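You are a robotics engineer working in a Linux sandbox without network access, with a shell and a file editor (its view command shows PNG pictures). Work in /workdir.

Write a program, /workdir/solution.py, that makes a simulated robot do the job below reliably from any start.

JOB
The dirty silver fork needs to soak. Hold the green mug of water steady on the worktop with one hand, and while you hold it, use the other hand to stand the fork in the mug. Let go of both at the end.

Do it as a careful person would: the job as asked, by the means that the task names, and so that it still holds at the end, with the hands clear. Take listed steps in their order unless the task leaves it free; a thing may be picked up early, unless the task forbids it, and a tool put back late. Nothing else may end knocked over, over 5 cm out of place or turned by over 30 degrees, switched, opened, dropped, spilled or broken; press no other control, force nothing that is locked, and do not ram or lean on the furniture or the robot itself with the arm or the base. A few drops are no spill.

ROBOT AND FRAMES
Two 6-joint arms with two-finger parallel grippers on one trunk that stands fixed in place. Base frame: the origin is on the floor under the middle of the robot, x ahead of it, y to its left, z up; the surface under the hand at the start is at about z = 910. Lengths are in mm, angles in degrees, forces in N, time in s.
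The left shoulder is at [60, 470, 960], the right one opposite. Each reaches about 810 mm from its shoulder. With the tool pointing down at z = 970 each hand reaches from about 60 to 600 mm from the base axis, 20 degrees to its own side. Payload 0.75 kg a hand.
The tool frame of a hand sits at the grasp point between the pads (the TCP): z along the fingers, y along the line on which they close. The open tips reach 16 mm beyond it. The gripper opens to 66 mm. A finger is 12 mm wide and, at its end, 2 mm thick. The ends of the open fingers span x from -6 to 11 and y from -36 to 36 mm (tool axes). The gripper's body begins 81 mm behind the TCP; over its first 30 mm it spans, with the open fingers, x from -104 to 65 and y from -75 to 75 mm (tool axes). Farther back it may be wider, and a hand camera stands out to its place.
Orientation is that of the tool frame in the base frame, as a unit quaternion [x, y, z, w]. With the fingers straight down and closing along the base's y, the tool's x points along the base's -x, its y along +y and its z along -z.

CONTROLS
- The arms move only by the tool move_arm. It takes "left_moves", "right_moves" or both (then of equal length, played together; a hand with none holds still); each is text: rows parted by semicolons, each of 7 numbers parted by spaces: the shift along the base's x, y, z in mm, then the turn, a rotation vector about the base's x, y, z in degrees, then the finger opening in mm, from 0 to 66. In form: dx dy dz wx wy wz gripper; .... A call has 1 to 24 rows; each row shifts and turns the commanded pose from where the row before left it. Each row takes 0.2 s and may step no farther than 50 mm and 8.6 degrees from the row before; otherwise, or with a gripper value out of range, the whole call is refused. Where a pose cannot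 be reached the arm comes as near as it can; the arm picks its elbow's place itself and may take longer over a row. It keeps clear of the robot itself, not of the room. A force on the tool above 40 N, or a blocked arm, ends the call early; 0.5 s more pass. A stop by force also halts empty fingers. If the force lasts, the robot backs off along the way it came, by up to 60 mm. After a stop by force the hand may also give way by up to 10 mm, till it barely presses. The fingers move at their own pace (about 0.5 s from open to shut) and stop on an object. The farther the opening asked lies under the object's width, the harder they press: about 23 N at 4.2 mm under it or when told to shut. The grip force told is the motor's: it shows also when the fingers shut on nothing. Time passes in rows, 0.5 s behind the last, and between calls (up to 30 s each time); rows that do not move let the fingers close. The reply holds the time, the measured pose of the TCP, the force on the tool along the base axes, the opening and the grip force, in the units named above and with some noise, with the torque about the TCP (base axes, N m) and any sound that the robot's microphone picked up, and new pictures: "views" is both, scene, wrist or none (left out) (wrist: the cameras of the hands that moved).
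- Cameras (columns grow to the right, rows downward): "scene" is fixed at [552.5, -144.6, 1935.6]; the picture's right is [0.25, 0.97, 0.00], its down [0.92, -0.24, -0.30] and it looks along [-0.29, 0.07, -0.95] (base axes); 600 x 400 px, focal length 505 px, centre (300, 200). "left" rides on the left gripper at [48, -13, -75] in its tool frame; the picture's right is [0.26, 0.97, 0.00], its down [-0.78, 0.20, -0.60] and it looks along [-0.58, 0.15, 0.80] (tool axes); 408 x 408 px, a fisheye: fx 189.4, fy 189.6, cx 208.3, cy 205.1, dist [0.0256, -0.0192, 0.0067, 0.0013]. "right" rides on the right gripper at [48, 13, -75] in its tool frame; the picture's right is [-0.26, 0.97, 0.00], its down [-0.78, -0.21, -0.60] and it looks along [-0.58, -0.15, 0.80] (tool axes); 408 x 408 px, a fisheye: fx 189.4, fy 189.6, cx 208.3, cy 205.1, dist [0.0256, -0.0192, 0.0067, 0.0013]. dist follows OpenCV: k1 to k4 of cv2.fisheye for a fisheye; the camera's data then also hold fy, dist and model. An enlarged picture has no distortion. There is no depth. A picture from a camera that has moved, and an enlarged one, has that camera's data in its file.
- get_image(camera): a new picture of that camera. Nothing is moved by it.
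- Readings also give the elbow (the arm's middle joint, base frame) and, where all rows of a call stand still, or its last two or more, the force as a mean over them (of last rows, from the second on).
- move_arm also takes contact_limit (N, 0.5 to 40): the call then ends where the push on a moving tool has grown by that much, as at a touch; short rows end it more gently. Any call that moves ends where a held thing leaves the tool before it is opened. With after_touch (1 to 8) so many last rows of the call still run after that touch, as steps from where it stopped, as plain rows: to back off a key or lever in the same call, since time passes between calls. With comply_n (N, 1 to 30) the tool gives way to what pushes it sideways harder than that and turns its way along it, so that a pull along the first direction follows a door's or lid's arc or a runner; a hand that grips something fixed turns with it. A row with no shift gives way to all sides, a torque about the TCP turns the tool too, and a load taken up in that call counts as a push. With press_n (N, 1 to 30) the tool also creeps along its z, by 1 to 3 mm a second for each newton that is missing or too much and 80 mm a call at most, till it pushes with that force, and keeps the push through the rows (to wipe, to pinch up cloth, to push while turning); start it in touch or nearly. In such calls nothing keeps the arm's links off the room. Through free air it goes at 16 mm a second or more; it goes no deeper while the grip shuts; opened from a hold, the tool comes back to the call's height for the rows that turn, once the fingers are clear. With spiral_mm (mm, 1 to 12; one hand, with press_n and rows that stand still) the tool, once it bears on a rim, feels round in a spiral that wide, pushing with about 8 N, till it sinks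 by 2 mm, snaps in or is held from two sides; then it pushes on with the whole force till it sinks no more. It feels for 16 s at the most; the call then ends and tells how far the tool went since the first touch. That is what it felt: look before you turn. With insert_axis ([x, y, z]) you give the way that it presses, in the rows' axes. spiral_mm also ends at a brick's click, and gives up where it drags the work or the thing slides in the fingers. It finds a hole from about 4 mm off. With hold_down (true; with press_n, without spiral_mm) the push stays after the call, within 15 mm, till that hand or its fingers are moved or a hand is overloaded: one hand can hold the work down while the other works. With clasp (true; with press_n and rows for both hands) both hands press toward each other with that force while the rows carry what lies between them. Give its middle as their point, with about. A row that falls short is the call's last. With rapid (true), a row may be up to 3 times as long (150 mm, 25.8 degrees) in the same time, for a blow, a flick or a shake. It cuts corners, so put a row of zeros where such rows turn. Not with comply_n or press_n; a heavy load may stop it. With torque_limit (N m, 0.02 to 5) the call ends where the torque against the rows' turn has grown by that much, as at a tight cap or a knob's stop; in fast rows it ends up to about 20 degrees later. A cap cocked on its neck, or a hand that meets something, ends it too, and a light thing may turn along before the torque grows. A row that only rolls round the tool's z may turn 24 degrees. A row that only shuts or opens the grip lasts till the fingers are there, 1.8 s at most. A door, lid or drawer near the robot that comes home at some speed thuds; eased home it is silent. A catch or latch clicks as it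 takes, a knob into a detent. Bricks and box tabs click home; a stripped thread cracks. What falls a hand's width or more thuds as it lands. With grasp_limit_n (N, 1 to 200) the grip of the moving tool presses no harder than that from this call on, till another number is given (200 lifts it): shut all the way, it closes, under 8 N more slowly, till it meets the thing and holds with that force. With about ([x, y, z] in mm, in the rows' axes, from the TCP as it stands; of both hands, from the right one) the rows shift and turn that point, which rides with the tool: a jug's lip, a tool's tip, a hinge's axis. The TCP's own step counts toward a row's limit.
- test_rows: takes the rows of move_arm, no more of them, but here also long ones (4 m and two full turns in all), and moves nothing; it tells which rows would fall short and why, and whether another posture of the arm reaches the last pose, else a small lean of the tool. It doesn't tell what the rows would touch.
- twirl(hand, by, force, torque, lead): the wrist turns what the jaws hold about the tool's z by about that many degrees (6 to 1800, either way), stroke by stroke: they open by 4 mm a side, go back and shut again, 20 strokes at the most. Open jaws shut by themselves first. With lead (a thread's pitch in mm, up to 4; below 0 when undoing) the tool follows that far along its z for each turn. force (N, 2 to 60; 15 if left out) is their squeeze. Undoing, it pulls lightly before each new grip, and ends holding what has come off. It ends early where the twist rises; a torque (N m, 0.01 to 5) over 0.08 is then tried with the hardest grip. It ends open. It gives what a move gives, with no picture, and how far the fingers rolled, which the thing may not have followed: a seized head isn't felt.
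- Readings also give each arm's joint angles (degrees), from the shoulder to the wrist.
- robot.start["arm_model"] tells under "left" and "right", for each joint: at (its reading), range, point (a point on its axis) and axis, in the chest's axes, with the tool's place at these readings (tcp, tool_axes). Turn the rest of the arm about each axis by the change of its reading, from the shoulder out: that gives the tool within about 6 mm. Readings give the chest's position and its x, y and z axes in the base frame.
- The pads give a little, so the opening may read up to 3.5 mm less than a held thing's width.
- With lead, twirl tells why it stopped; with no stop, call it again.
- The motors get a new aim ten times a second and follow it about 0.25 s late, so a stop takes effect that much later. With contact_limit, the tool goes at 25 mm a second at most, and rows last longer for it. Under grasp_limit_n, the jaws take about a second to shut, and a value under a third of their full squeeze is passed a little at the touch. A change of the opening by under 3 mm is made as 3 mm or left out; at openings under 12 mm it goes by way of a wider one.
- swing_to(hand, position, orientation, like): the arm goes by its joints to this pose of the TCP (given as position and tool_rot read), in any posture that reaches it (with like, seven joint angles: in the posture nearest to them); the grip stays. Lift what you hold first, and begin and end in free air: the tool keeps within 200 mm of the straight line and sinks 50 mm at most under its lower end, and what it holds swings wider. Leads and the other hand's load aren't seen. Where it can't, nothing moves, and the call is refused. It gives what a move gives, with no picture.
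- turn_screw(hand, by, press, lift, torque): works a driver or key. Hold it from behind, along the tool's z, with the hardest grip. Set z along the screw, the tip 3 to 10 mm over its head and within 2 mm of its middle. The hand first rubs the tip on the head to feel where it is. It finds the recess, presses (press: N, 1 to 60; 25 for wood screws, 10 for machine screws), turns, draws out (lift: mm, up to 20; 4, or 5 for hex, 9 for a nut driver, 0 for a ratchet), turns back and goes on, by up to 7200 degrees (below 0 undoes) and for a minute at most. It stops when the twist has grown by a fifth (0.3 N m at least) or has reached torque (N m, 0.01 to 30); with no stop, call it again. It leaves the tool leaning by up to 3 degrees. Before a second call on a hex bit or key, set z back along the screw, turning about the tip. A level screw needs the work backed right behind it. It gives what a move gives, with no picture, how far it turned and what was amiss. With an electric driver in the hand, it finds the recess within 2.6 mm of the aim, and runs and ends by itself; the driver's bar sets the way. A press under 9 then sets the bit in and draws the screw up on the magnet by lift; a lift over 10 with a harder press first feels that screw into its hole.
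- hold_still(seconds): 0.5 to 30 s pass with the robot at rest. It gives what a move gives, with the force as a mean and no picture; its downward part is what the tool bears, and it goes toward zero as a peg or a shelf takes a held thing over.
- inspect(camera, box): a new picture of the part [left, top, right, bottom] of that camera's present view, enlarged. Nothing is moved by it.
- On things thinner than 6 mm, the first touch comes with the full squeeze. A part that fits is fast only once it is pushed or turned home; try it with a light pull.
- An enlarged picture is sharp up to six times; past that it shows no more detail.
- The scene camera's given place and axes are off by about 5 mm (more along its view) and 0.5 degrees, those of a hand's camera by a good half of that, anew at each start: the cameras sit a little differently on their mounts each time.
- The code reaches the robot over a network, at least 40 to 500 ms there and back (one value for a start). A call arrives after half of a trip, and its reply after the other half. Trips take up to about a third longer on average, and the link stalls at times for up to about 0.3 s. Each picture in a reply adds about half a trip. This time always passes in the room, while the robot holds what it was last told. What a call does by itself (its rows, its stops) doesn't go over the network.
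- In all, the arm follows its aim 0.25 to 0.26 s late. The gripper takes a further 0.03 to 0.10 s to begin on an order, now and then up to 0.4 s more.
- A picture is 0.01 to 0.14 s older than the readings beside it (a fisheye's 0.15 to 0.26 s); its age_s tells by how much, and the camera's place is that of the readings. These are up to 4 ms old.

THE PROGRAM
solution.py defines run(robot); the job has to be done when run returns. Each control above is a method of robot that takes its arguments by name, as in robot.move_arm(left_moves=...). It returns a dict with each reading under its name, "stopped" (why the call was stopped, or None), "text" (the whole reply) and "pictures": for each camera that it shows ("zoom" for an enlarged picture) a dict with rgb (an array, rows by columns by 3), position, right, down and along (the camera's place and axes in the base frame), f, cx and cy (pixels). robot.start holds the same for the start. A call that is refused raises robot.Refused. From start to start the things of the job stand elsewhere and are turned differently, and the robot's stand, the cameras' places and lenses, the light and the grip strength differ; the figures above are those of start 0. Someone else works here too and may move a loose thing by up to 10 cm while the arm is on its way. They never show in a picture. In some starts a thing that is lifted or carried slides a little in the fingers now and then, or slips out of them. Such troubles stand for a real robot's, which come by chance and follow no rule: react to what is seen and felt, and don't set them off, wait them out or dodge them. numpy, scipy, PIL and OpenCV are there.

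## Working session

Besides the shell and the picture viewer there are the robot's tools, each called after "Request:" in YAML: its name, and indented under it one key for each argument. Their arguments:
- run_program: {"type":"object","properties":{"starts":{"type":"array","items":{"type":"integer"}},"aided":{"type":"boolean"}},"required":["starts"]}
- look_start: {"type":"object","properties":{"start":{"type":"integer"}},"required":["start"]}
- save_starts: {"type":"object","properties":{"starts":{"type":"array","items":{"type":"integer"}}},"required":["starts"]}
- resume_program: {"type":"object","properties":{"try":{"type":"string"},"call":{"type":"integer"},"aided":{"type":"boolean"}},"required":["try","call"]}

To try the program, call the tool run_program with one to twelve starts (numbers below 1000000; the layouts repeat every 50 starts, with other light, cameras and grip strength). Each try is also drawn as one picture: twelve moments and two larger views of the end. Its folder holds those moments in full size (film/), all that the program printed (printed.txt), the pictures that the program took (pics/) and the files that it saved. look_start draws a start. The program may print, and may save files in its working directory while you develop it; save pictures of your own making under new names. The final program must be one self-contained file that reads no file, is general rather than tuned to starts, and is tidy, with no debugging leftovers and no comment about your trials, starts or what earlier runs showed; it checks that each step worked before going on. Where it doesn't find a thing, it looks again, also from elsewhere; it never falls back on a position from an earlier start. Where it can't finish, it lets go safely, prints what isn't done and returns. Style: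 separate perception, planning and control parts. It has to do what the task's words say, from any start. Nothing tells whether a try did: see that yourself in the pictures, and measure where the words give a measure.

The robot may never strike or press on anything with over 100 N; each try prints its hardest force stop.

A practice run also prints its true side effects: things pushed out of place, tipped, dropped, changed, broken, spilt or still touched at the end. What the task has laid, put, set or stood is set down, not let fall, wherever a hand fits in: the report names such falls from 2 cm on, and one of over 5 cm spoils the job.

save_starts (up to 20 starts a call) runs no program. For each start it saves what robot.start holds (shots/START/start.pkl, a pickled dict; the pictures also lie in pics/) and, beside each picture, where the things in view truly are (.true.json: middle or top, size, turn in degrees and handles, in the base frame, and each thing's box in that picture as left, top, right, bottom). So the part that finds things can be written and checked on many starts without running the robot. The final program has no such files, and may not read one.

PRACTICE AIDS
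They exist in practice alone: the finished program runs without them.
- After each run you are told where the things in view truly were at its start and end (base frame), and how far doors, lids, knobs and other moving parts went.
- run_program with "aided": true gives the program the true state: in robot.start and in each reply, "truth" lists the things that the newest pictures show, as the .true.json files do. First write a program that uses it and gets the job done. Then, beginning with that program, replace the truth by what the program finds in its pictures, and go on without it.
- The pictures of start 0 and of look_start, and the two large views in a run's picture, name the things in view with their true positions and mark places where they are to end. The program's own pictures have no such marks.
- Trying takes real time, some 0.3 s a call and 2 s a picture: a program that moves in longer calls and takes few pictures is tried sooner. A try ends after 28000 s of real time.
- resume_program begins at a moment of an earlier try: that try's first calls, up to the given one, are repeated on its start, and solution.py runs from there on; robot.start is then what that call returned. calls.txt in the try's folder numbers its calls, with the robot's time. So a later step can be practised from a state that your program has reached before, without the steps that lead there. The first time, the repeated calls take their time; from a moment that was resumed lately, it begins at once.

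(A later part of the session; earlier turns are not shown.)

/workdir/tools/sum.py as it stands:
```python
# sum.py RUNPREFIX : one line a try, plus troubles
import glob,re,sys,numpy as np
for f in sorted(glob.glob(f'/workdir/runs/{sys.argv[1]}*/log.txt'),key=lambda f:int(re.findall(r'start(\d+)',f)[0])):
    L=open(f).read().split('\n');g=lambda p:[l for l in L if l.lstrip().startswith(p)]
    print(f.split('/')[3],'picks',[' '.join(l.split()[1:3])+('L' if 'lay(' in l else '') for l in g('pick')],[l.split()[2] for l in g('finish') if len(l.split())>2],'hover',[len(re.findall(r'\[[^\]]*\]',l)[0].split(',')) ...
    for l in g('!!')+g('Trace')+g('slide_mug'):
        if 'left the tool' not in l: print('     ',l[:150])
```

Request:
run_program:
  starts: [102,152,115,51,53,54,55,56,58,59]
  aided: true

```text
start 102: the program ran to its end; ended at 232 s after 119 calls; force stops 0; side effects: none; picture: runs/029_start102/film.png
truly, at the start (base frame, mm): dirty mug middle [582.0, 194.0, 957.0], turned -90.0 degrees; dirty fork middle [455.0, 37.0, 921.0], turned 173.0 degrees; mug coffee top [582.0, 212.0, 917.0], turned -90.0 degrees; dirty spoon middle [400.0, -243.0, 919.0], turned -90.0 degrees; dirty mug middle [590.0, 362.0, 963.0], turned -90.0 degrees; round trivet middle [588.0, 376.0, 913.0], turned -90.0 degrees; dishwasher program dial middle [290.0, 179.0, 777.0], turned to 0.0 degrees (shut 0.0, open 240.0); carrot end middle [623.0, -559.0, 924.0], turned -90.0 degrees; cereal bowl middle [635.0, -575.0, 944.0], turned -90.0 degrees; sink stopper middle [335.0, 621.0, 918.0], turned -105.0 degrees; carrot end middle [621.0, -590.0, 924.0], turned -90.0 degrees; top drawer middle [512.0, -462.0, 779.0], slid to 0.0 (shut 0.0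, open 475.0); cucumber end middle [651.0, -575.0, 924.0], turned -90.0 degrees; dirty tumbler middle [590.0, -715.0, 956.0], turned -90.0 degrees
truly, at the end (base frame, mm): dirty mug middle [565.0, 163.0, 957.0], turned -87.0 degrees; dirty fork middle [590.0, 178.0, 998.0], turned 177.0 degrees; mug coffee top [564.0, 181.0, 917.0], turned -87.0 degrees; dirty spoon middle [400.0, -243.0, 919.0], turned -90.0 degrees; sink stopper middle [335.0, 621.0, 918.0], turned -105.0 degrees; dirty mug middle [590.0, 362.0, 963.0], turned -90.0 degrees; round trivet middle [588.0, 376.0, 913.0], turned -90.0 degrees; carrot end middle [623.0, -559.0, 924.0], turned -90.0 degrees; cereal bowl middle [635.0, -575.0, 944.0], turned -90.0 degrees
truly, parts that move: dishwasher program dial turns from 0 (shut) to 240 (open) degrees: 0 at the start, 0 to 0 on the way, 0 at the end; top drawer slides from 0 (shut) to 475 (open) mm: 0 at the start, 0 to 0 on the way, 0 at the end; disposer button slides from 0 (shut) to 6 (open) mm: -0 at the start, -0 to -0 on the way, -0 at the end
Done: the fork stands in the mug, and both hands are clear.

start 152: the program ran to its end; ended at 246 s after 118 calls; force stops 0; side effects: none; picture: runs/029_start152/film.png
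truly, at the start (base frame, mm): dirty mug middle [582.0, 194.0, 957.0], turned -90.0 degrees; dirty fork middle [455.0, 37.0, 921.0], turned 173.0 degrees; mug coffee top [582.0, 212.0, 917.0], turned -90.0 degrees; dirty spoon middle [400.0, -243.0, 919.0], turned -90.0 degrees; dishwasher program dial middle [290.0, 179.0, 777.0], turned to 0.0 degrees (shut 0.0, open 240.0); dirty mug middle [590.0, 362.0, 963.0], turned -90.0 degrees; carrot end middle [623.0, -559.0, 924.0], turned -90.0 degrees; cereal bowl middle [635.0, -575.0, 944.0], turned -90.0 degrees; carrot end middle [621.0, -590.0, 924.0], turned -90.0 degrees; round trivet middle [588.0, 376.0, 913.0], turned -90.0 degrees; top drawer middle [512.0, -462.0, 779.0], slid to 0.0 (shut 0.0, open 475.0); cucumber end middle [651.0, -575.0, 924.0], turned -90.0 degrees; dirty tumbler middle [590.0, -715.0, 956.0], turned -90.0 degrees
truly, at the end (base frame, mm): dirty mug middle [568.0, 160.0, 957.0], turned -85.0 degrees; dirty fork middle [580.0, 155.0, 997.0], turned 118.0 degrees; mug coffee top [567.0, 178.0, 917.0], turned -85.0 degrees; sink stopper middle [335.0, 621.0, 918.0], turned -105.0 degrees; dirty spoon middle [400.0, -243.0, 919.0], turned -90.0 degrees; dirty mug middle [590.0, 362.0, 963.0], turned -90.0 degrees; round trivet middle [588.0, 376.0, 913.0], turned -90.0 degrees; carrot end middle [623.0, -559.0, 924.0], turned -90.0 degrees
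truly, parts that move: dishwasher program dial turns from 0 (shut) to 240 (open) degrees: 0 at the start, 0 to 0 on the way, 0 at the end; top drawer slides from 0 (shut) to 475 (open) mm: 0 at the start, 0 to 0 on the way, 0 at the end; disposer button slides from 0 (shut) to 6 (open) mm: -0 at the start, -0 to -0 on the way, -0 at the end; wall cupboard light button slides from 0 (shut) to 2 (open) mm: -0 at the start, -0 to -0 on the way, -0 at the end
Done: the fork stands in the mug, and both hands are clear.

start 115: the program ran to its end; ended at 176 s after 89 calls; force stops 0; side effects: none; picture: runs/029_start115/film.png
truly, at the start (base frame, mm): dirty mug middle [580.0, 186.0, 957.0], turned 173.0 degrees; dirty fork middle [505.0, -110.0, 921.0], turned -132.0 degrees; mug coffee top [598.0, 184.0, 917.0], turned 173.0 degrees; sink stopper middle [335.0, 571.0, 918.0], turned -105.0 degrees; dirty spoon middle [400.0, -310.0, 919.0], turned -90.0 degrees; carrot end middle [623.0, -609.0, 924.0], turned -90.0 degrees; cereal bowl middle [635.0, -625.0, 944.0], turned -90.0 degrees; carrot end middle [621.0, -640.0, 924.0], turned -90.0 degrees; top drawer middle [512.0, -512.0, 779.0], slid to 0.0 (shut 0.0, open 475.0); dirty dinner plate middle [675.0, -405.0, 922.0], turned -90.0 degrees; cucumber end middle [651.0, -625.0, 924.0], turned -90.0 degrees
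truly, at the end (base frame, mm): dirty mug middle [579.0, 185.0, 957.0], turned 175.0 degrees; dirty fork middle [578.0, 161.0, 997.0], turned 55.0 degrees; mug coffee top [597.0, 183.0, 917.0], turned 175.0 degrees; dirty spoon middle [400.0, -310.0, 919.0], turned -90.0 degrees; sink stopper middle [335.0, 571.0, 918.0], turned -105.0 degrees; dirty mug middle [590.0, 312.0, 963.0], turned -90.0 degrees; round trivet middle [588.0, 326.0, 913.0], turned -90.0 degrees
truly, parts that move: top drawer slides from 0 (shut) to 475 (open) mm: 0 at the start, 0 to 0 on the way, 0 at the end; dishwasher program dial turns from 0 (shut) to 240 (open) degrees: 0 at the start, 0 to 0 on the way, 0 at the end; disposer button slides from 0 (shut) to 6 (open) mm: -0 at the start, -0 to -0 on the way, -0 at the end
Done: the fork stands in the mug, and both hands are clear.

start 51: the program ran to its end; ended at 204 s after 98 calls; force stops 0; side effects: none; picture: runs/029_start51/film.png
truly, at the start (base frame, mm): dirty mug middle [368.0, 121.0, 957.0], turned -170.0 degrees; dirty fork middle [506.0, -28.0, 921.0], turned -141.0 degrees; mug coffee top [386.0, 124.0, 917.0], turned -170.0 degrees; dirty spoon middle [350.0, -298.0, 919.0], turned -90.0 degrees; dirty mug middle [540.0, 362.0, 963.0], turned -90.0 degrees; carrot end middle [573.0, -559.0, 924.0], turned -90.0 degrees; cereal bowl middle [585.0, -575.0, 944.0], turned -90.0 degrees; round trivet middle [538.0, 376.0, 913.0], turned -90.0 degrees; cucumber end middle [601.0, -575.0, 924.0], turned -90.0 degrees; dirty tumbler middle [540.0, -715.0, 956.0], turned -90.0 degrees; top drawer middle [462.0, -462.0, 779.0], slid to 0.0 (shut 0.0, open 475.0); dirty dinner plate middle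 [625.0, -355.0, 922.0], turned -90.0 degrees
truly, at the end (base frame, mm): dirty mug middle [368.0, 121.0, 957.0], turned -171.0 degrees; dirty fork middle [384.0, 98.0, 998.0], turned 88.0 degrees; mug coffee top [386.0, 124.0, 917.0], turned -171.0 degrees; dirty spoon middle [350.0, -298.0, 919.0], turned -90.0 degrees; dirty mug middle [540.0, 362.0, 963.0], turned -90.0 degrees; sink stopper middle [285.0, 621.0, 918.0], turned -105.0 degrees; round trivet middle [538.0, 376.0, 913.0], turned -90.0 degrees; carrot end middle [573.0, -559.0, 924.0], turned -90.0 degrees; cereal bowl middle [585.0, -575.0, 944.0], turned -90.0 degrees; carrot end middle [571.0, -590.0, 924.0], turned -90.0 degrees; cucumber end middle [601.0, -575.0, 924.0], turned -90.0 degrees
truly, parts that move: top drawer slides from 0 (shut) to 475 (open) mm: 0 at the start, 0 to 0 on the way, 0 at the end; disposer button slides from 0 (shut) to 6 (open) mm: -0 at the start, -0 to -0 on the way, -0 at the end; wall cupboard light button slides from 0 (shut) to 2 (open) mm: -0 at the start, -0 to -0 on the way, -0 at the end
Done: the fork stands in the mug, and both hands are clear.

start 53: the program ran to its end; ended at 150 s after 76 calls; force stops 0; side effects: none; picture: runs/029_start53/film.png
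truly, at the start (base frame, mm): dirty mug middle [514.0, 119.0, 957.0], turned 100.0 degrees; dirty fork middle [317.0, -101.0, 921.0], turned 44.0 degrees; mug coffee top [517.0, 101.0, 917.0], turned 100.0 degrees; dirty mug middle [540.0, 362.0, 963.0], turned -90.0 degrees; round trivet middle [538.0, 376.0, 913.0], turned -90.0 degrees
truly, at the end (base frame, mm): dirty mug middle [513.0, 119.0, 957.0], turned 101.0 degrees; dirty fork middle [492.0, 88.0, 996.0], turned 30.0 degrees; mug coffee top [517.0, 101.0, 917.0], turned 101.0 degrees; dirty spoon middle [350.0, -436.0, 919.0], turned -90.0 degrees; dirty mug middle [540.0, 362.0, 963.0], turned -90.0 degrees; sink stopper middle [285.0, 621.0, 918.0], turned -105.0 degrees; round trivet middle [538.0, 376.0, 913.0], turned -90.0 degrees; carrot end middle [573.0, -559.0, 924.0], turned -90.0 degrees; cereal bowl middle [585.0, -575.0, 944.0], turned -90.0 degrees; carrot end middle [571.0, -590.0, 924.0], turned -90.0 degrees; cucumber end middle [601.0, -575.0, 924.0], turned -90.0 degrees
truly, parts that move: top drawer slides from 0 (shut) to 475 (open) mm: 0 at the start, 0 to 0 on the way, 0 at the end; disposer button slides from 0 (shut) to 6 (open) mm: -0 at the start, -0 to -0 on the way, -0 at the end
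Done: the fork stands in the mug, and both hands are clear.

start 54: the program ran to its end; ended at 110 s after 58 calls; force stops 0; side effects: none; picture: runs/029_start54/film.png
truly, at the start (base frame, mm): dirty mug middle [403.0, 53.0, 957.0], turned 48.0 degrees; dirty fork middle [511.0, -142.0, 921.0], turned 2.0 degrees; mug coffee top [391.0, 40.0, 917.0], turned 48.0 degrees; dirty spoon middle [400.0, -309.0, 919.0], turned -90.0 degrees; dishwasher program dial middle [290.0, 179.0, 777.0], turned to 0.0 degrees (shut 0.0, open 240.0)
truly, at the end (base frame, mm): dirty mug middle [404.0, 53.0, 957.0], turned 46.0 degrees; dirty fork middle [398.0, 12.0, 996.0], turned 103.0 degrees; mug coffee top [392.0, 40.0, 917.0], turned 46.0 degrees; dirty spoon middle [400.0, -309.0, 919.0], turned -90.0 degrees; sink stopper middle [335.0, 621.0, 918.0], turned -105.0 degrees; dirty mug middle [590.0, 362.0, 963.0], turned -90.0 degrees; round trivet middle [588.0, 376.0, 913.0], turned -90.0 degrees
truly, parts that move: dishwasher program dial turns from 0 (shut) to 240 (open) degrees: 0 at the start, 0 to 0 on the way, 0 at the end; top drawer slides from 0 (shut) to 475 (open) mm: 0 at the start, 0 to 0 on the way, 0 at the end; second drawer slides from 0 (shut) to 475 (open) mm: 0 at the start, 0 to 0 on the way, 0 at the end; disposer button slides from 0 (shut) to 6 (open) mm: -0 at the start, -0 to -0 on the way, -0 at the end
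Done: the fork stands in the mug, and both hands are clear.

start 55: the program ran to its end; ended at 232 s after 115 calls; force stops 0; side effects: none; picture: runs/029_start55/film.png
truly, at the start (base frame, mm): dirty mug middle [417.0, 113.0, 957.0], turned -65.0 degrees; dirty fork middle [435.0, -108.0, 921.0], turned -20.0 degrees; mug coffee top [409.0, 129.0, 917.0], turned -65.0 degrees; dirty spoon middle [400.0, -266.0, 919.0], turned -90.0 degrees; dishwasher program dial middle [290.0, 179.0, 777.0], turned to 0.0 degrees (shut 0.0, open 240.0); dirty mug middle [590.0, 362.0, 963.0], turned -90.0 degrees; round trivet middle [588.0, 376.0, 913.0], turned -90.0 degrees
truly, at the end (base frame, mm): dirty mug middle [417.0, 113.0, 957.0], turned -64.0 degrees; dirty fork middle [435.0, 122.0, 998.0], turned 166.0 degrees; mug coffee top [409.0, 129.0, 917.0], turned -64.0 degrees; dirty spoon middle [400.0, -266.0, 919.0], turned -90.0 degrees; sink stopper middle [335.0, 621.0, 918.0], turned -105.0 degrees; dirty mug middle [590.0, 362.0, 963.0], turned -90.0 degrees; round trivet middle [588.0, 376.0, 913.0], turned -90.0 degrees
truly, parts that move: dishwasher program dial turns from 0 (shut) to 240 (open) degrees: 0 at the start, 0 to 0 on the way, 0 at the end; top drawer slides from 0 (shut) to 475 (open) mm: 0 at the start, 0 to 0 on the way, 0 at the end; disposer button slides from 0 (shut) to 6 (open) mm: -0 at the start, -0 to -0 on the way, -0 at the end
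Done: the fork stands in the mug, and both hands are clear.

start 56: the program ran to its end; ended at 117 s after 59 calls; force stops 0; side effects: none; picture: runs/029_start56/film.png
truly, at the start (base frame, mm): dirty mug middle [392.0, 121.0, 957.0], turned 122.0 degrees; dirty fork middle [507.0, -161.0, 921.0], turned -3.0 degrees; mug coffee top [401.0, 106.0, 917.0], turned 122.0 degrees; dirty spoon middle [400.0, -296.0, 919.0], turned -90.0 degrees; dishwasher program dial middle [290.0, 129.0, 777.0], turned to 0.0 degrees (shut 0.0, open 240.0); dirty mug middle [590.0, 312.0, 963.0], turned -90.0 degrees
truly, at the end (base frame, mm): dirty mug middle [391.0, 122.0, 957.0], turned 122.0 degrees; dirty fork middle [395.0, 79.0, 996.0], turned 79.0 degrees; mug coffee top [401.0, 107.0, 917.0], turned 122.0 degrees; sink stopper middle [335.0, 571.0, 918.0], turned -105.0 degrees; dirty spoon middle [400.0, -296.0, 919.0], turned -90.0 degrees; dirty mug middle [590.0, 312.0, 963.0], turned -90.0 degrees; round trivet middle [588.0, 326.0, 913.0], turned -90.0 degrees
truly, parts that move: dishwasher program dial turns from 0 (shut) to 240 (open) degrees: 0 at the start, 0 to 0 on the way, 0 at the end; top drawer slides from 0 (shut) to 475 (open) mm: 0 at the start, 0 to 0 on the way, 0 at the end
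Done: the fork stands in the mug, and both hands are clear.

start 58: the program ran to its end; ended at 177 s after 84 calls; force stops 0; side effects: none; picture: runs/029_start58/film.png
truly, at the start (base frame, mm): dirty mug middle [433.0, 102.0, 957.0], turned -171.0 degrees; dirty fork middle [384.0, -34.0, 921.0], turned 171.0 degrees; mug coffee top [451.0, 105.0, 917.0], turned -171.0 degrees; dirty spoon middle [400.0, -233.0, 919.0], turned -90.0 degrees; dishwasher program dial middle [290.0, 179.0, 777.0], turned to 0.0 degrees (shut 0.0, open 240.0); dirty mug middle [590.0, 362.0, 963.0], turned -90.0 degrees; round trivet middle [588.0, 376.0, 913.0], turned -90.0 degrees; cereal bowl middle [635.0, -575.0, 944.0], turned -90.0 degrees; top drawer middle [512.0, -462.0, 779.0], slid to 0.0 (shut 0.0, open 475.0); cucumber end middle [651.0, -575.0, 924.0], turned -90.0 degrees; dirty tumbler middle [590.0, -715.0, 956.0], turned -90.0 degrees
truly, at the end (base frame, mm): dirty mug middle [433.0, 103.0, 957.0], turned -171.0 degrees; dirty fork middle [475.0, 96.0, 998.0], turned 155.0 degrees; mug coffee top [451.0, 105.0, 917.0], turned -171.0 degrees; sink stopper middle [335.0, 621.0, 918.0], turned -105.0 degrees; dirty spoon middle [400.0, -233.0, 919.0], turned -90.0 degrees; dirty mug middle [590.0, 362.0, 963.0], turned -90.0 degrees; round trivet middle [588.0, 376.0, 913.0], turned -90.0 degrees
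truly, parts that move: dishwasher program dial turns from 0 (shut) to 240 (open) degrees: 0 at the start, 0 to 0 on the way, 0 at the end; top drawer slides from 0 (shut) to 475 (open) mm: 0 at the start, 0 to 0 on the way, 0 at the end; second drawer slides from 0 (shut) to 475 (open) mm: 0 at the start, 0 to 0 on the way, 0 at the end; disposer button slides from 0 (shut) to 6 (open) mm: -0 at the start, -0 to -0 on the way, -0 at the end
Done: the fork stands in the mug, and both hands are clear.

start 59: the program ran to its end; ended at 134 s after 70 calls; force stops 0; side effects: none; picture: runs/029_start59/film.png
truly, at the start (base frame, mm): dirty mug middle [343.0, 74.0, 957.0], turned -143.0 degrees; dirty fork middle [387.0, -122.0, 921.0], turned 166.0 degrees; mug coffee top [357.0, 85.0, 917.0], turned -143.0 degrees; dirty spoon middle [296.0, -300.0, 919.0], turned -90.0 degrees; dishwasher program dial middle [240.0, 229.0, 777.0], turned to 0.0 degrees (shut 0.0, open 240.0)
truly, at the end (base frame, mm): dirty mug middle [342.0, 75.0, 957.0], turned -145.0 degrees; dirty fork middle [355.0, 57.0, 996.0], turned 86.0 degrees; mug coffee top [356.0, 85.0, 917.0], turned -145.0 degrees; dirty spoon middle [296.0, -300.0, 919.0], turned -90.0 degrees; dirty mug middle [540.0, 412.0, 963.0], turned -90.0 degrees; round trivet middle [538.0, 426.0, 913.0], turned -90.0 degrees; sink stopper middle [285.0, 671.0, 918.0], turned -105.0 degrees; cereal bowl middle [585.0, -525.0, 944.0], turned -90.0 degrees; carrot end middle [573.0, -509.0, 924.0], turned -90.0 degrees; carrot end middle [571.0, -540.0, 924.0], turned -90.0 degrees; cucumber end middle [601.0, -525.0, 924.0], turned -90.0 degrees; dirty tumbler middle [540.0, -665.0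, 956.0], turned -90.0 degrees
truly, parts that move: dishwasher program dial turns from 0 (shut) to 240 (open) degrees: 0 at the start, 0 to 0 on the way, 0 at the end; top drawer slides from 0 (shut) to 475 (open) mm: 0 at the start, 0 to 0 on the way, 0 at the end; second drawer slides from 0 (shut) to 475 (open) mm: 0 at the start, 0 to 0 on the way, 0 at the end; dishwasher power button slides from 0 (shut) to 2 (open) mm: -0 at the start, -0 to -0 on the way, -0 at the end
Done: the fork stands in the mug, and both hands are clear.
```

```bash
cd /workdir; python tools/sum.py 029; python /tmp/q.py 29
```

```text
029_start51 picks ['2.4 rightL', '2.1 rightL', '0.2 left'] ['H'] hover [3] ['[12. -9. -7.]'] stand [['[0.38]', '[0.13]']] calls 136 real 327 clock 202.8
      !! take_fork the fork isn't where it was | F 478 -76 921 y-140 t0 z910 M 386 124 y-170
029_start53 picks ['0.1 right', '0.1 right'] ['H'] hover [3] ['[ 3. -5. -2.]'] stand [['[0.41]', '[0.72]']] calls 105 real 255 clock 149.0
      !! take_fork the fork isn't where it was | F 314 -47 921 y46 t0 z910 M 517 100 y100
029_start54 picks ['0.1 right'] ['H'] hover [3] ['[ 2. -5.  6.]'] stand [['[0.33]', '[0.76]']] calls 80 real 195 clock 109.2
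029_start55 picks ['1.0 left', '0.9 left', '0.9 left'] ['H', 'H'] hover [3, 6] ['[ 4. -9. 10.]'] stand [['[0.46]', '[0.04]']] calls 160 real 333 clock 230.9
      !! take_fork the fork slipped out of the fingers | F 432 -105 921 y-21 t0 z910 M 409 130 y-65
029_start56 picks ['0.1 right'] ['H'] hover [3] ['[-1. -6. 12.]'] stand [['[0.37]', '[0.81]']] calls 81 real 200 clock 116.0
029_start58 picks ['1.7 right', '0.9 right', '1.0 right'] ['H', 'H'] hover [3] ['[ 22. -14.  -4.]'] stand [['[0.58]', '[0.09]']] calls 123 real 283 clock 175.6
      !! take_fork the fork isn't where it was | F 404 -96 921 y172 t0 z910 M 451 104 y-171
029_start59 picks ['1.2 right', '0.7 right'] ['H'] hover [3] ['[ 5.  3. 16.]'] stand [['[0.28]', '[0.86]']] calls 99 real 226 clock 133.8
      !! take_fork the fork isn't where it was | F 331 -110 921 y166 t0 z910 M 358 85 y-143
029_start102 picks ['5.7 leftL', '3.2 left', '4.6 left'] ['H'] hover [3] ['[ 7.  1. -5.]'] stand [['[0.46]', '[0.12]']] calls 166 real 346 clock 231.4
      !! take_fork the fork isn't where it was | F 446 68 921 y-129 t0 z910 M 564 181 y-87
      slide_mug left 1 [-19.5 -33.8   0. ] | F 455 37 921 y173 t0 z910 M 564 181 y-87
029_start115 picks ['5.1 rightL', '3.1 right'] ['H'] hover [3] ['[ 9.  0. -5.]'] stand [['[0.41]', '[0.42]']] calls 120 real 295 clock 175.4
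029_start152 picks ['10.4 leftL', '4.6 leftL', '2.6 left'] ['H'] hover [3, 6] ['[-10.   8.   2.]'] stand [['[0.41]', '[0.08]']] calls 163 real 383 clock 244.6
      slide_mug left 0 [-19.5 -33.8   0. ] | F 455 37 921 y173 t0 z910 M 567 178 y-85
029_start102 r w 14.1 grip [1. 0. 4.] creep [ 1. -0. -0.] 29 s  | held [0. 0. 1.] y0 t1 z910 end [0. 0. 0.] y0
029_start115 l w 13.9 grip [ 0. -0.  0.] creep [-0.  0.  0.] 33 s  | held [ 0. -0.  1.] y3 t0 z910 end [-1. -0.  0.] y2
029_start152 r w 13.1 grip [0. 0. 2.] creep [-0.  0.  0.] 29 s  | held [0. 0. 1.] y0 t0 z910 end [-1.  0.  0.] y0
029_start51 r w 13.3 grip [1. 0. 1.] creep [0. 0. 0.] 27 s  | held [ 0. -0.  1.] y-1 t0 z910 end [ 0. -0.  0.] y-1
029_start53 l w 13.9 grip [1. 0. 1.] creep [ 0. -0.  0.] 32 s  | held [-1.  0.  1.] y1 t0 z910 end [-1.  0.  0.] y1
029_start54 l w 14.4 grip [ 0. -0.  1.] creep [-1.  0.  1.] 26 s  | held [1. 0. 1.] y-2 t0 z910 end [1. 0. 0.] y-2
029_start55 r w 12.7 grip [-0. -0. -0.] creep [0. 0. 0.] 25 s  | held [-0. -0.  1.] y1 t0 z910 end [-0. -0.  0.] y1
029_start56 l w 12.5 grip [-1. -1.  0.] creep [-0.  0. -0.] 27 s  | held [0. 1. 1.] y0 t0 z910 end [-1.  1.  0.] y0
029_start58 l w 13.3 grip [0. 0. 0.] creep [-1.  0.  0.] 27 s  | held [0. 0. 0.] y0 t0 z910 end [0. 1. 0.] y0
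029_start59 l w 14.4 grip [-0.  0.  0.] creep [-0.  0.  0.] 24 s  | held [-1.  1.  1.] y-1 t0 z910 end [-1.  0.  0.] y-2
```

```bash
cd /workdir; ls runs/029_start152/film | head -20
```

```text
00_0s.png
01_22s.png
02_40s.png
03_62s.png
04_82s.png
05_103s.png
06_110s.png
07_135s.png
08_158s.png
09_191s.png
10_227s.png
11_246s.png
```

View /workdir/runs/029_start152/film.png

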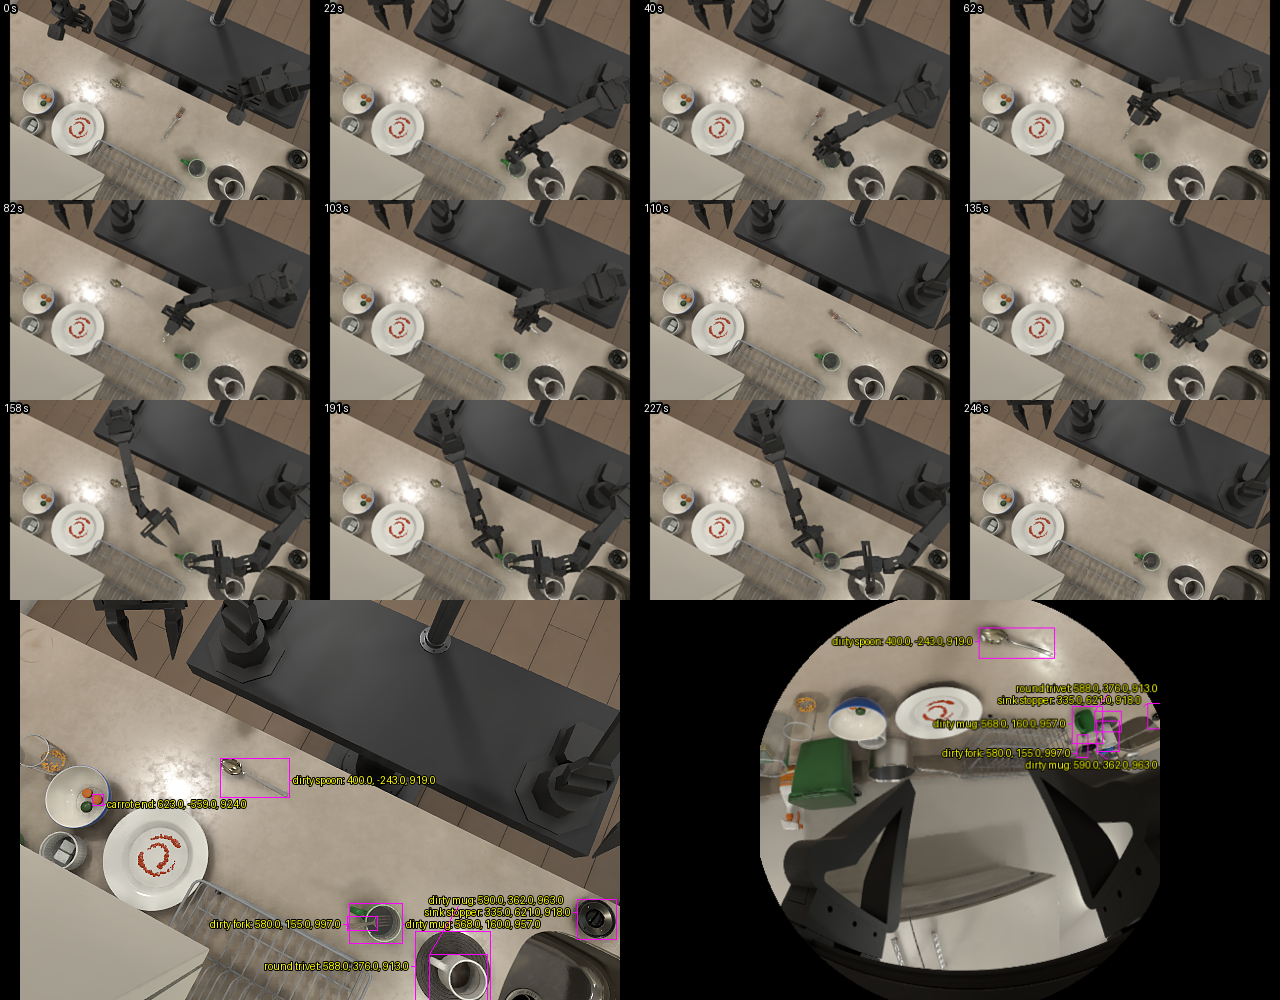

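Request:
run_program:
  starts: [61,62,64,66,67,68,70,71,72,74,76,77]
  aided: true

```text
start 61: the program ran to its end; ended at 117 s after 60 calls; force stops 0; side effects: none; picture: runs/030_start61/film.png
truly, at the start (base frame, mm): dirty mug middle [437.0, 137.0, 957.0], turned 85.0 degrees; dirty fork middle [433.0, -86.0, 921.0], turned 14.0 degrees; mug coffee top [436.0, 119.0, 917.0], turned 85.0 degrees; dishwasher program dial middle [240.0, 179.0, 777.0], turned to 0.0 degrees (shut 0.0, open 240.0); dirty mug middle [540.0, 362.0, 963.0], turned -90.0 degrees; dirty spoon middle [350.0, -404.0, 919.0], turned -90.0 degrees; round trivet middle [538.0, 376.0, 913.0], turned -90.0 degrees
truly, at the end (base frame, mm): dirty mug middle [438.0, 137.0, 957.0], turned 85.0 degrees; dirty fork middle [414.0, 101.0, 996.0], turned 42.0 degrees; mug coffee top [436.0, 119.0, 917.0], turned 85.0 degrees; dirty spoon middle [350.0, -404.0, 919.0], turned -90.0 degrees; dirty mug middle [540.0, 362.0, 963.0], turned -90.0 degrees; sink stopper middle [285.0, 621.0, 918.0], turned -105.0 degrees; round trivet middle [538.0, 376.0, 913.0], turned -90.0 degrees; cereal bowl middle [585.0, -575.0, 944.0], turned -90.0 degrees; carrot end middle [573.0, -559.0, 924.0], turned -90.0 degrees; carrot end middle [571.0, -590.0, 924.0], turned -90.0 degrees; cucumber end middle [601.0, -575.0, 924.0], turned -90.0 degrees
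truly, parts that move: dishwasher program dial turns from 0 (shut) to 240 (open) degrees: 0 at the start, 0 to 0 on the way, 0 at the end; disposer button slides from 0 (shut) to 6 (open) mm: -0 at the start, -0 to -0 on the way, -0 at the end
Done: the fork stands in the mug, and both hands are clear.

start 62: the program ran to its end; ended at 130 s after 65 calls; force stops 0; side effects: none; picture: runs/030_start62/film.png
truly, at the start (base frame, mm): dirty mug middle [296.0, 207.0, 957.0], turned -32.0 degrees; dirty fork middle [355.0, 25.0, 921.0], turned 171.0 degrees; mug coffee top [281.0, 216.0, 917.0], turned -32.0 degrees; dirty tumbler middle [540.0, -565.0, 956.0], turned -90.0 degrees; dirty spoon middle [307.0, -200.0, 919.0], turned -90.0 degrees; carrot end middle [571.0, -440.0, 924.0], turned -90.0 degrees; cereal bowl middle [585.0, -425.0, 944.0], turned -90.0 degrees; carrot end middle [573.0, -409.0, 924.0], turned -90.0 degrees; cucumber end middle [601.0, -425.0, 924.0], turned -90.0 degrees; dishwasher program dial middle [240.0, 329.0, 777.0], turned to 0.0 degrees (shut 0.0, open 240.0); dirty mug middle [540.0, 512.0, 963.0], turned -90.0 degrees; measuring jug middle [595.0, -700.0, 982.0], turned -70.0 degrees; round trivet middle [538.0, 526.0, 913.0], turned -90.0 degrees; mug middle [450.0, -810.0, 957.0], turned -150.0 degrees; top drawer middle [462.0, -312.0, 779.0], slid to 0.0 (shut 0.0, open 475.0)
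truly, at the end (base frame, mm): dirty mug middle [291.0, 202.0, 957.0], turned -29.0 degrees; dirty fork middle [252.0, 222.0, 998.0], turned -25.0 degrees; mug coffee top [275.0, 210.0, 917.0], turned -29.0 degrees; dirty mug middle [540.0, 512.0, 963.0], turned -90.0 degrees; dirty spoon middle [307.0, -200.0, 919.0], turned -90.0 degrees; dirty tumbler middle [540.0, -565.0, 956.0], turned -90.0 degrees; round trivet middle [538.0, 526.0, 913.0], turned -90.0 degrees; cereal bowl middle [585.0, -425.0, 944.0], turned -90.0 degrees; carrot end middle [571.0, -440.0, 924.0], turned -90.0 degrees; carrot end middle [573.0, -409.0, 924.0], turned -90.0 degrees; cucumber end middle [601.0, -425.0, 924.0], turned -90.0 degrees
truly, parts that move: dishwasher program dial turns from 0 (shut) to 240 (open) degrees: 0 at the start, 0 to 0 on the way, 0 at the end; top drawer slides from 0 (shut) to 475 (open) mm: 0 at the start, 0 to 0 on the way, 0 at the end; second drawer slides from 0 (shut) to 475 (open) mm: 0 at the start, 0 to 0 on the way, 0 at the end; dishwasher start button slides from 0 (shut) to 2 (open) mm: -0 at the start, -0 to -0 on the way, -0 at the end; dishwasher power button slides from 0 (shut) to 2 (open) mm: -0 at the start, -0 to -0 on the way, -0 at the end
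Done: the fork stands in the mug, and both hands are clear.

start 64: the program ran to its end; ended at 213 s after 95 calls; force stops 0; side effects: none; picture: runs/030_start64/film.png
truly, at the start (base frame, mm): dirty mug middle [483.0, 21.0, 957.0], turned -90.0 degrees; dirty fork middle [423.0, -180.0, 921.0], turned -62.0 degrees; mug coffee top [483.0, 39.0, 917.0], turned -90.0 degrees; dirty spoon middle [324.0, -350.0, 919.0], turned -90.0 degrees; dishwasher program dial middle [290.0, 179.0, 777.0], turned to 0.0 degrees (shut 0.0, open 240.0)
truly, at the end (base frame, mm): dirty mug middle [484.0, 21.0, 957.0], turned -89.0 degrees; dirty fork middle [449.0, 50.0, 1008.0], turned -11.0 degrees; mug coffee top [484.0, 38.0, 917.0], turned -89.0 degrees; dirty spoon middle [324.0, -350.0, 919.0], turned -90.0 degrees; sink stopper middle [335.0, 621.0, 918.0], turned -105.0 degrees; dirty mug middle [590.0, 362.0, 963.0], turned -90.0 degrees; round trivet middle [588.0, 376.0, 913.0], turned -90.0 degrees
truly, parts that move: dishwasher program dial turns from 0 (shut) to 240 (open) degrees: 0 at the start, 0 to 0 on the way, 0 at the end; top drawer slides from 0 (shut) to 475 (open) mm: 0 at the start, 0 to 0 on the way, 0 at the end; second drawer slides from 0 (shut) to 475 (open) mm: 0 at the start, 0 to 0 on the way, 0 at the end; wall cupboard light button slides from 0 (shut) to 2 (open) mm: -0 at the start, -0 to -0 on the way, -0 at the end; disposer button slides from 0 (shut) to 6 (open) mm: -0 at the start, -0 to -0 on the way, -0 at the end
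Done: the fork stands in the mug, and both hands are clear.

start 66: the program ran to its end; ended at 128 s after 66 calls; force stops 0; side effects: none; picture: runs/030_start66/film.png
truly, at the start (base frame, mm): dirty mug middle [507.0, 49.0, 957.0], turned 59.0 degrees; dirty fork middle [467.0, -188.0, 921.0], turned -9.0 degrees; mug coffee top [498.0, 34.0, 917.0], turned 59.0 degrees; dishwasher program dial middle [290.0, 79.0, 777.0], turned to 0.0 degrees (shut 0.0, open 240.0); dirty mug middle [590.0, 262.0, 963.0], turned -90.0 degrees; round trivet middle [588.0, 276.0, 913.0], turned -90.0 degrees
truly, at the end (base frame, mm): dirty mug middle [508.0, 50.0, 957.0], turned 58.0 degrees; dirty fork middle [498.0, 6.0, 996.0], turned 89.0 degrees; mug coffee top [499.0, 34.0, 917.0], turned 58.0 degrees; sink stopper middle [335.0, 521.0, 918.0], turned -105.0 degrees; dirty spoon middle [400.0, -479.0, 919.0], turned -90.0 degrees; dirty mug middle [590.0, 262.0, 963.0], turned -90.0 degrees
truly, parts that move: dishwasher program dial turns from 0 (shut) to 240 (open) degrees: 0 at the start, 0 to 0 on the way, 0 at the end; top drawer slides from 0 (shut) to 475 (open) mm: 0 at the start, 0 to 0 on the way, 0 at the end; disposer button slides from 0 (shut) to 6 (open) mm: -0 at the start, -0 to -0 on the way, -0 at the end
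Done: the fork stands in the mug, and both hands are clear.

start 67: the program ran to its end; ended at 172 s after 87 calls; force stops 0; side effects: none; picture: runs/030_start67/film.png
truly, at the start (base frame, mm): dirty mug middle [605.0, 109.0, 957.0], turned -110.0 degrees; dirty fork middle [481.0, -14.0, 921.0], turned 68.0 degrees; mug coffee top [611.0, 126.0, 917.0], turned -110.0 degrees; sink stopper middle [385.0, 621.0, 918.0], turned -105.0 degrees
truly, at the end (base frame, mm): dirty mug middle [602.0, 109.0, 957.0], turned -114.0 degrees; dirty fork middle [588.0, 145.0, 996.0], turned -44.0 degrees; mug coffee top [610.0, 126.0, 917.0], turned -114.0 degrees; dirty spoon middle [510.0, -350.0, 919.0], turned -90.0 degrees; sink stopper middle [385.0, 621.0, 918.0], turned -105.0 degrees; dirty mug middle [640.0, 362.0, 963.0], turned -90.0 degrees
truly, parts that move: dishwasher start button slides from 0 (shut) to 2 (open) mm: -0 at the start, -0 to -0 on the way, -0 at the end; dishwasher program dial turns from 0 (shut) to 240 (open) degrees: 0 at the start, 0 to 0 on the way, 0 at the end; dishwasher power button slides from 0 (shut) to 2 (open) mm: -0 at the start, -0 to -0 on the way, -0 at the end; top drawer slides from 0 (shut) to 475 (open) mm: 0 at the start, 0 to 0 on the way, 0 at the end; disposer button slides from 0 (shut) to 6 (open) mm: -0 at the start, -0 to -0 on the way, -0 at the end
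Done: the fork stands in the mug, and both hands are clear.

start 68: the program ran to its end; ended at 317 s after 143 calls; force stops 0; side effects: none; picture: runs/030_start68/film.png
truly, at the start (base frame, mm): dirty mug middle [477.0, 98.0, 957.0], turned -93.0 degrees; dirty fork middle [574.0, -164.0, 921.0], turned 63.0 degrees; mug coffee top [478.0, 116.0, 917.0], turned -93.0 degrees; dirty spoon middle [450.0, -305.0, 919.0], turned -90.0 degrees; dishwasher program dial middle [340.0, 129.0, 777.0], turned to 0.0 degrees (shut 0.0, open 240.0)
truly, at the end (base frame, mm): dirty mug middle [477.0, 98.0, 957.0], turned -94.0 degrees; dirty fork middle [489.0, 92.0, 998.0], turned 117.0 degrees; mug coffee top [478.0, 116.0, 917.0], turned -94.0 degrees; sink stopper middle [385.0, 571.0, 918.0], turned -105.0 degrees; dirty spoon middle [450.0, -305.0, 919.0], turned -90.0 degrees; dirty mug middle [640.0, 312.0, 963.0], turned -90.0 degrees
truly, parts that move: dishwasher program dial turns from 0 (shut) to 240 (open) degrees: 0 at the start, 0 to 0 on the way, 0 at the end; dishwasher start button slides from 0 (shut) to 2 (open) mm: -0 at the start, -0 to -0 on the way, -0 at the end; top drawer slides from 0 (shut) to 475 (open) mm: 0 at the start, 0 to 0 on the way, 0 at the end; second drawer slides from 0 (shut) to 475 (open) mm: 0 at the start, 0 to 0 on the way, 0 at the end; dishwasher power button slides from 0 (shut) to 2 (open) mm: -0 at the start, -0 to -0 on the way, -0 at the end; disposer button slides from 0 (shut) to 6 (open) mm: -0 at the start, -0 to -0 on the way, -0 at the end
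Done: the fork stands in the mug, and both hands are clear.

start 70: the program ran to its end; ended at 114 s after 56 calls; force stops 0; side effects: none; picture: runs/030_start70/film.png
truly, at the start (base frame, mm): dirty mug middle [519.0, 32.0, 957.0], turned 105.0 degrees; dirty fork middle [348.0, -32.0, 921.0], turned 42.0 degrees; mug coffee top [524.0, 15.0, 917.0], turned 105.0 degrees; dirty spoon middle [350.0, -399.0, 919.0], turned -90.0 degrees; dirty mug middle [540.0, 362.0, 963.0], turned -90.0 degrees
truly, at the end (base frame, mm): dirty mug middle [519.0, 32.0, 957.0], turned 106.0 degrees; dirty fork middle [497.0, 5.0, 996.0], turned 20.0 degrees; mug coffee top [524.0, 15.0, 917.0], turned 106.0 degrees; dirty spoon middle [350.0, -399.0, 919.0], turned -90.0 degrees; dirty mug middle [540.0, 362.0, 963.0], turned -90.0 degrees; sink stopper middle [285.0, 621.0, 918.0], turned -105.0 degrees; round trivet middle [538.0, 376.0, 913.0], turned -90.0 degrees; cereal bowl middle [585.0, -575.0, 944.0], turned -90.0 degrees; carrot end middle [573.0, -559.0, 924.0], turned -90.0 degrees; carrot end middle [571.0, -590.0, 924.0], turned -90.0 degrees; cucumber end middle [601.0, -575.0, 924.0], turned -90.0 degrees
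truly, parts that move: top drawer slides from 0 (shut) to 475 (open) mm: 0 at the start, 0 to 0 on the way, 0 at the end; disposer button slides from 0 (shut) to 6 (open) mm: -0 at the start, -0 to -0 on the way, -0 at the end; wall cupboard light button slides from 0 (shut) to 2 (open) mm: -0 at the start, -0 to -0 on the way, -0 at the end
Done: the fork stands in the mug, and both hands are clear.

start 71: the program ran to its end; ended at 117 s after 57 calls; force stops 0; side effects: none; picture: runs/030_start71/film.png
truly, at the start (base frame, mm): dirty mug middle [503.0, 84.0, 957.0], turned 27.0 degrees; dirty fork middle [478.0, -217.0, 921.0], turned -86.0 degrees; mug coffee top [487.0, 76.0, 917.0], turned 27.0 degrees; sink stopper middle [335.0, 621.0, 918.0], turned -105.0 degrees; dirty spoon middle [400.0, -419.0, 919.0], turned -90.0 degrees
truly, at the end (base frame, mm): dirty mug middle [503.0, 84.0, 957.0], turned 23.0 degrees; dirty fork middle [510.0, 63.0, 998.0], turned 147.0 degrees; mug coffee top [487.0, 77.0, 917.0], turned 23.0 degrees; dirty spoon middle [400.0, -419.0, 919.0], turned -90.0 degrees; sink stopper middle [335.0, 621.0, 918.0], turned -105.0 degrees; dirty mug middle [590.0, 362.0, 963.0], turned -90.0 degrees; round trivet middle [588.0, 376.0, 913.0], turned -90.0 degrees
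truly, parts that move: top drawer slides from 0 (shut) to 475 (open) mm: 0 at the start, 0 to 0 on the way, 0 at the end; dishwasher program dial turns from 0 (shut) to 240 (open) degrees: 0 at the start, 0 to 0 on the way, 0 at the end; second drawer slides from 0 (shut) to 475 (open) mm: 0 at the start, 0 to 0 on the way, 0 at the end; disposer button slides from 0 (shut) to 6 (open) mm: -0 at the start, -0 to -0 on the way, -0 at the end; wall cupboard light button slides from 0 (shut) to 2 (open) mm: -0 at the start, -0 to -0 on the way, -0 at the end
Done: the fork stands in the mug, and both hands are clear.

start 72: the program ran to its end; ended at 209 s after 107 calls; force stops 0; side effects: none; picture: runs/030_start72/film.png
truly, at the start (base frame, mm): dirty mug middle [336.0, 52.0, 957.0], turned 1.0 degrees; dirty fork middle [492.0, -91.0, 921.0], turned -153.0 degrees; mug coffee top [318.0, 52.0, 917.0], turned 1.0 degrees; dirty spoon middle [313.0, -350.0, 919.0], turned -90.0 degrees; dishwasher program dial middle [290.0, 179.0, 777.0], turned to 0.0 degrees (shut 0.0, open 240.0)
truly, at the end (base frame, mm): dirty mug middle [335.0, 53.0, 957.0], turned 2.0 degrees; dirty fork middle [298.0, 31.0, 997.0], turned 44.0 degrees; mug coffee top [317.0, 53.0, 917.0], turned 2.0 degrees; dirty spoon middle [313.0, -350.0, 919.0], turned -90.0 degrees; sink stopper middle [335.0, 621.0, 918.0], turned -105.0 degrees; dirty mug middle [590.0, 362.0, 963.0], turned -90.0 degrees; round trivet middle [588.0, 376.0, 913.0], turned -90.0 degrees
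truly, parts that move: dishwasher program dial turns from 0 (shut) to 240 (open) degrees: 0 at the start, 0 to 0 on the way, 0 at the end; top drawer slides from 0 (shut) to 475 (open) mm: 0 at the start, 0 to 0 on the way, 0 at the end; disposer button slides from 0 (shut) to 6 (open) mm: -0 at the start, -0 to -0 on the way, -0 at the end; second drawer slides from 0 (shut) to 475 (open) mm: 0 at the start, 0 to 0 on the way, 0 at the end
Done: the fork stands in the mug, and both hands are clear.

start 74: the program ran to its end; ended at 122 s after 64 calls; force stops 0; side effects: none; picture: runs/030_start74/film.png
truly, at the start (base frame, mm): dirty mug middle [527.0, 10.0, 957.0], turned -151.0 degrees; dirty fork middle [436.0, -239.0, 921.0], turned -113.0 degrees; mug coffee top [543.0, 19.0, 917.0], turned -151.0 degrees; sink stopper middle [285.0, 471.0, 918.0], turned -105.0 degrees; dirty spoon middle [350.0, -391.0, 919.0], turned -90.0 degrees; dirty mug middle [540.0, 212.0, 963.0], turned -90.0 degrees; round trivet middle [538.0, 226.0, 913.0], turned -90.0 degrees
truly, at the end (base frame, mm): dirty mug middle [525.0, 9.0, 957.0], turned -150.0 degrees; dirty fork middle [536.0, -10.0, 996.0], turned 83.0 degrees; mug coffee top [540.0, 18.0, 917.0], turned -150.0 degrees; sink stopper middle [285.0, 471.0, 918.0], turned -105.0 degrees; dirty spoon middle [350.0, -391.0, 919.0], turned -90.0 degrees; dirty mug middle [540.0, 212.0, 963.0], turned -90.0 degrees; dirty dinner plate middle [625.0, -505.0, 922.0], turned -90.0 degrees; round trivet middle [538.0, 226.0, 913.0], turned -90.0 degrees; tap spout middle [716.0, 649.0, 1225.0], turned to 50.0 degrees (shut -50.0, open 50.0)
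truly, parts that move: tap spout turns from -50 (shut) to 50 (open) degrees: 50 at the start, 50 to 50 on the way, 50 at the end; disposer button slides from 0 (shut) to 6 (open) mm: -0 at the start, -0 to -0 on the way, -0 at the end
Done: the fork stands in the mug, and both hands are clear.

start 76: the program ran to its end; ended at 111 s after 57 calls; force stops 0; side effects: none; picture: runs/030_start76/film.png
truly, at the start (base frame, mm): dirty mug middle [344.0, 48.0, 957.0], turned -11.0 degrees; dirty fork middle [323.0, -112.0, 921.0], turned -11.0 degrees; mug coffee top [326.0, 51.0, 917.0], turned -11.0 degrees; dirty spoon middle [350.0, -381.0, 919.0], turned -90.0 degrees; dishwasher program dial middle [240.0, 179.0, 777.0], turned to 0.0 degrees (shut 0.0, open 240.0); dirty mug middle [540.0, 362.0, 963.0], turned -90.0 degrees
truly, at the end (base frame, mm): dirty mug middle [344.0, 47.0, 957.0], turned -13.0 degrees; dirty fork middle [299.0, 43.0, 996.0], turned 18.0 degrees; mug coffee top [326.0, 51.0, 917.0], turned -13.0 degrees; dirty spoon middle [350.0, -381.0, 919.0], turned -90.0 degrees; dirty mug middle [540.0, 362.0, 963.0], turned -90.0 degrees; sink stopper middle [285.0, 621.0, 918.0], turned -105.0 degrees; round trivet middle [538.0, 376.0, 913.0], turned -90.0 degrees; carrot end middle [573.0, -559.0, 924.0], turned -90.0 degrees; cereal bowl middle [585.0, -575.0, 944.0], turned -90.0 degrees; carrot end middle [571.0, -590.0, 924.0], turned -90.0 degrees; cucumber end middle [601.0, -575.0, 924.0], turned -90.0 degrees; dirty dinner plate middle [625.0, -355.0, 922.0], turned -90.0 degrees
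truly, parts that move: dishwasher program dial turns from 0 (shut) to 240 (open) degrees: 0 at the start, 0 to 0 on the way, 0 at the end; top drawer slides from 0 (shut) to 475 (open) mm: 0 at the start, 0 to 0 on the way, 0 at the end; disposer button slides from 0 (shut) to 6 (open) mm: -0 at the start, -0 to -0 on the way, -0 at the end
Done: the fork stands in the mug, and both hands are clear.

start 77: the program ran to its end; ended at 249 s after 128 calls; force stops 0; side effects: none; picture: runs/030_start77/film.png
truly, at the start (base frame, mm): dirty mug middle [523.0, 6.0, 957.0], turned -173.0 degrees; dirty fork middle [382.0, -190.0, 921.0], turned 129.0 degrees; mug coffee top [541.0, 8.0, 917.0], turned -173.0 degrees; dishwasher program dial middle [240.0, 179.0, 777.0], turned to 0.0 degrees (shut 0.0, open 240.0); dirty mug middle [540.0, 362.0, 963.0], turned -90.0 degrees; round trivet middle [538.0, 376.0, 913.0], turned -90.0 degrees
truly, at the end (base frame, mm): dirty mug middle [523.0, 5.0, 957.0], turned -172.0 degrees; dirty fork middle [532.0, -20.0, 997.0], turned 78.0 degrees; mug coffee top [541.0, 8.0, 917.0], turned -172.0 degrees; dirty spoon middle [350.0, -448.0, 919.0], turned -90.0 degrees; dirty mug middle [540.0, 362.0, 963.0], turned -90.0 degrees; sink stopper middle [285.0, 621.0, 918.0], turned -105.0 degrees; round trivet middle [538.0, 376.0, 913.0], turned -90.0 degrees; cereal bowl middle [585.0, -575.0, 944.0], turned -90.0 degrees; carrot end middle [573.0, -559.0, 924.0], turned -90.0 degrees; carrot end middle [571.0, -590.0, 924.0], turned -90.0 degrees; cucumber end middle [601.0, -575.0, 924.0], turned -90.0 degrees; dirty dinner plate middle [624.0, -357.0, 922.0], turned -88.0 degrees
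truly, parts that move: dishwasher program dial turns from 0 (shut) to 240 (open) degrees: 0 at the start, 0 to 0 on the way, 0 at the end; second drawer slides from 0 (shut) to 475 (open) mm: 0 at the start, 0 to 0 on the way, 0 at the end; wall cupboard light button slides from 0 (shut) to 2 (open) mm: -0 at the start, -0 to -0 on the way, -0 at the end; disposer button slides from 0 (shut) to 6 (open) mm: -0 at the start, -0 to -0 on the way, -0 at the end
Done: the fork stands in the mug, and both hands are clear.
```

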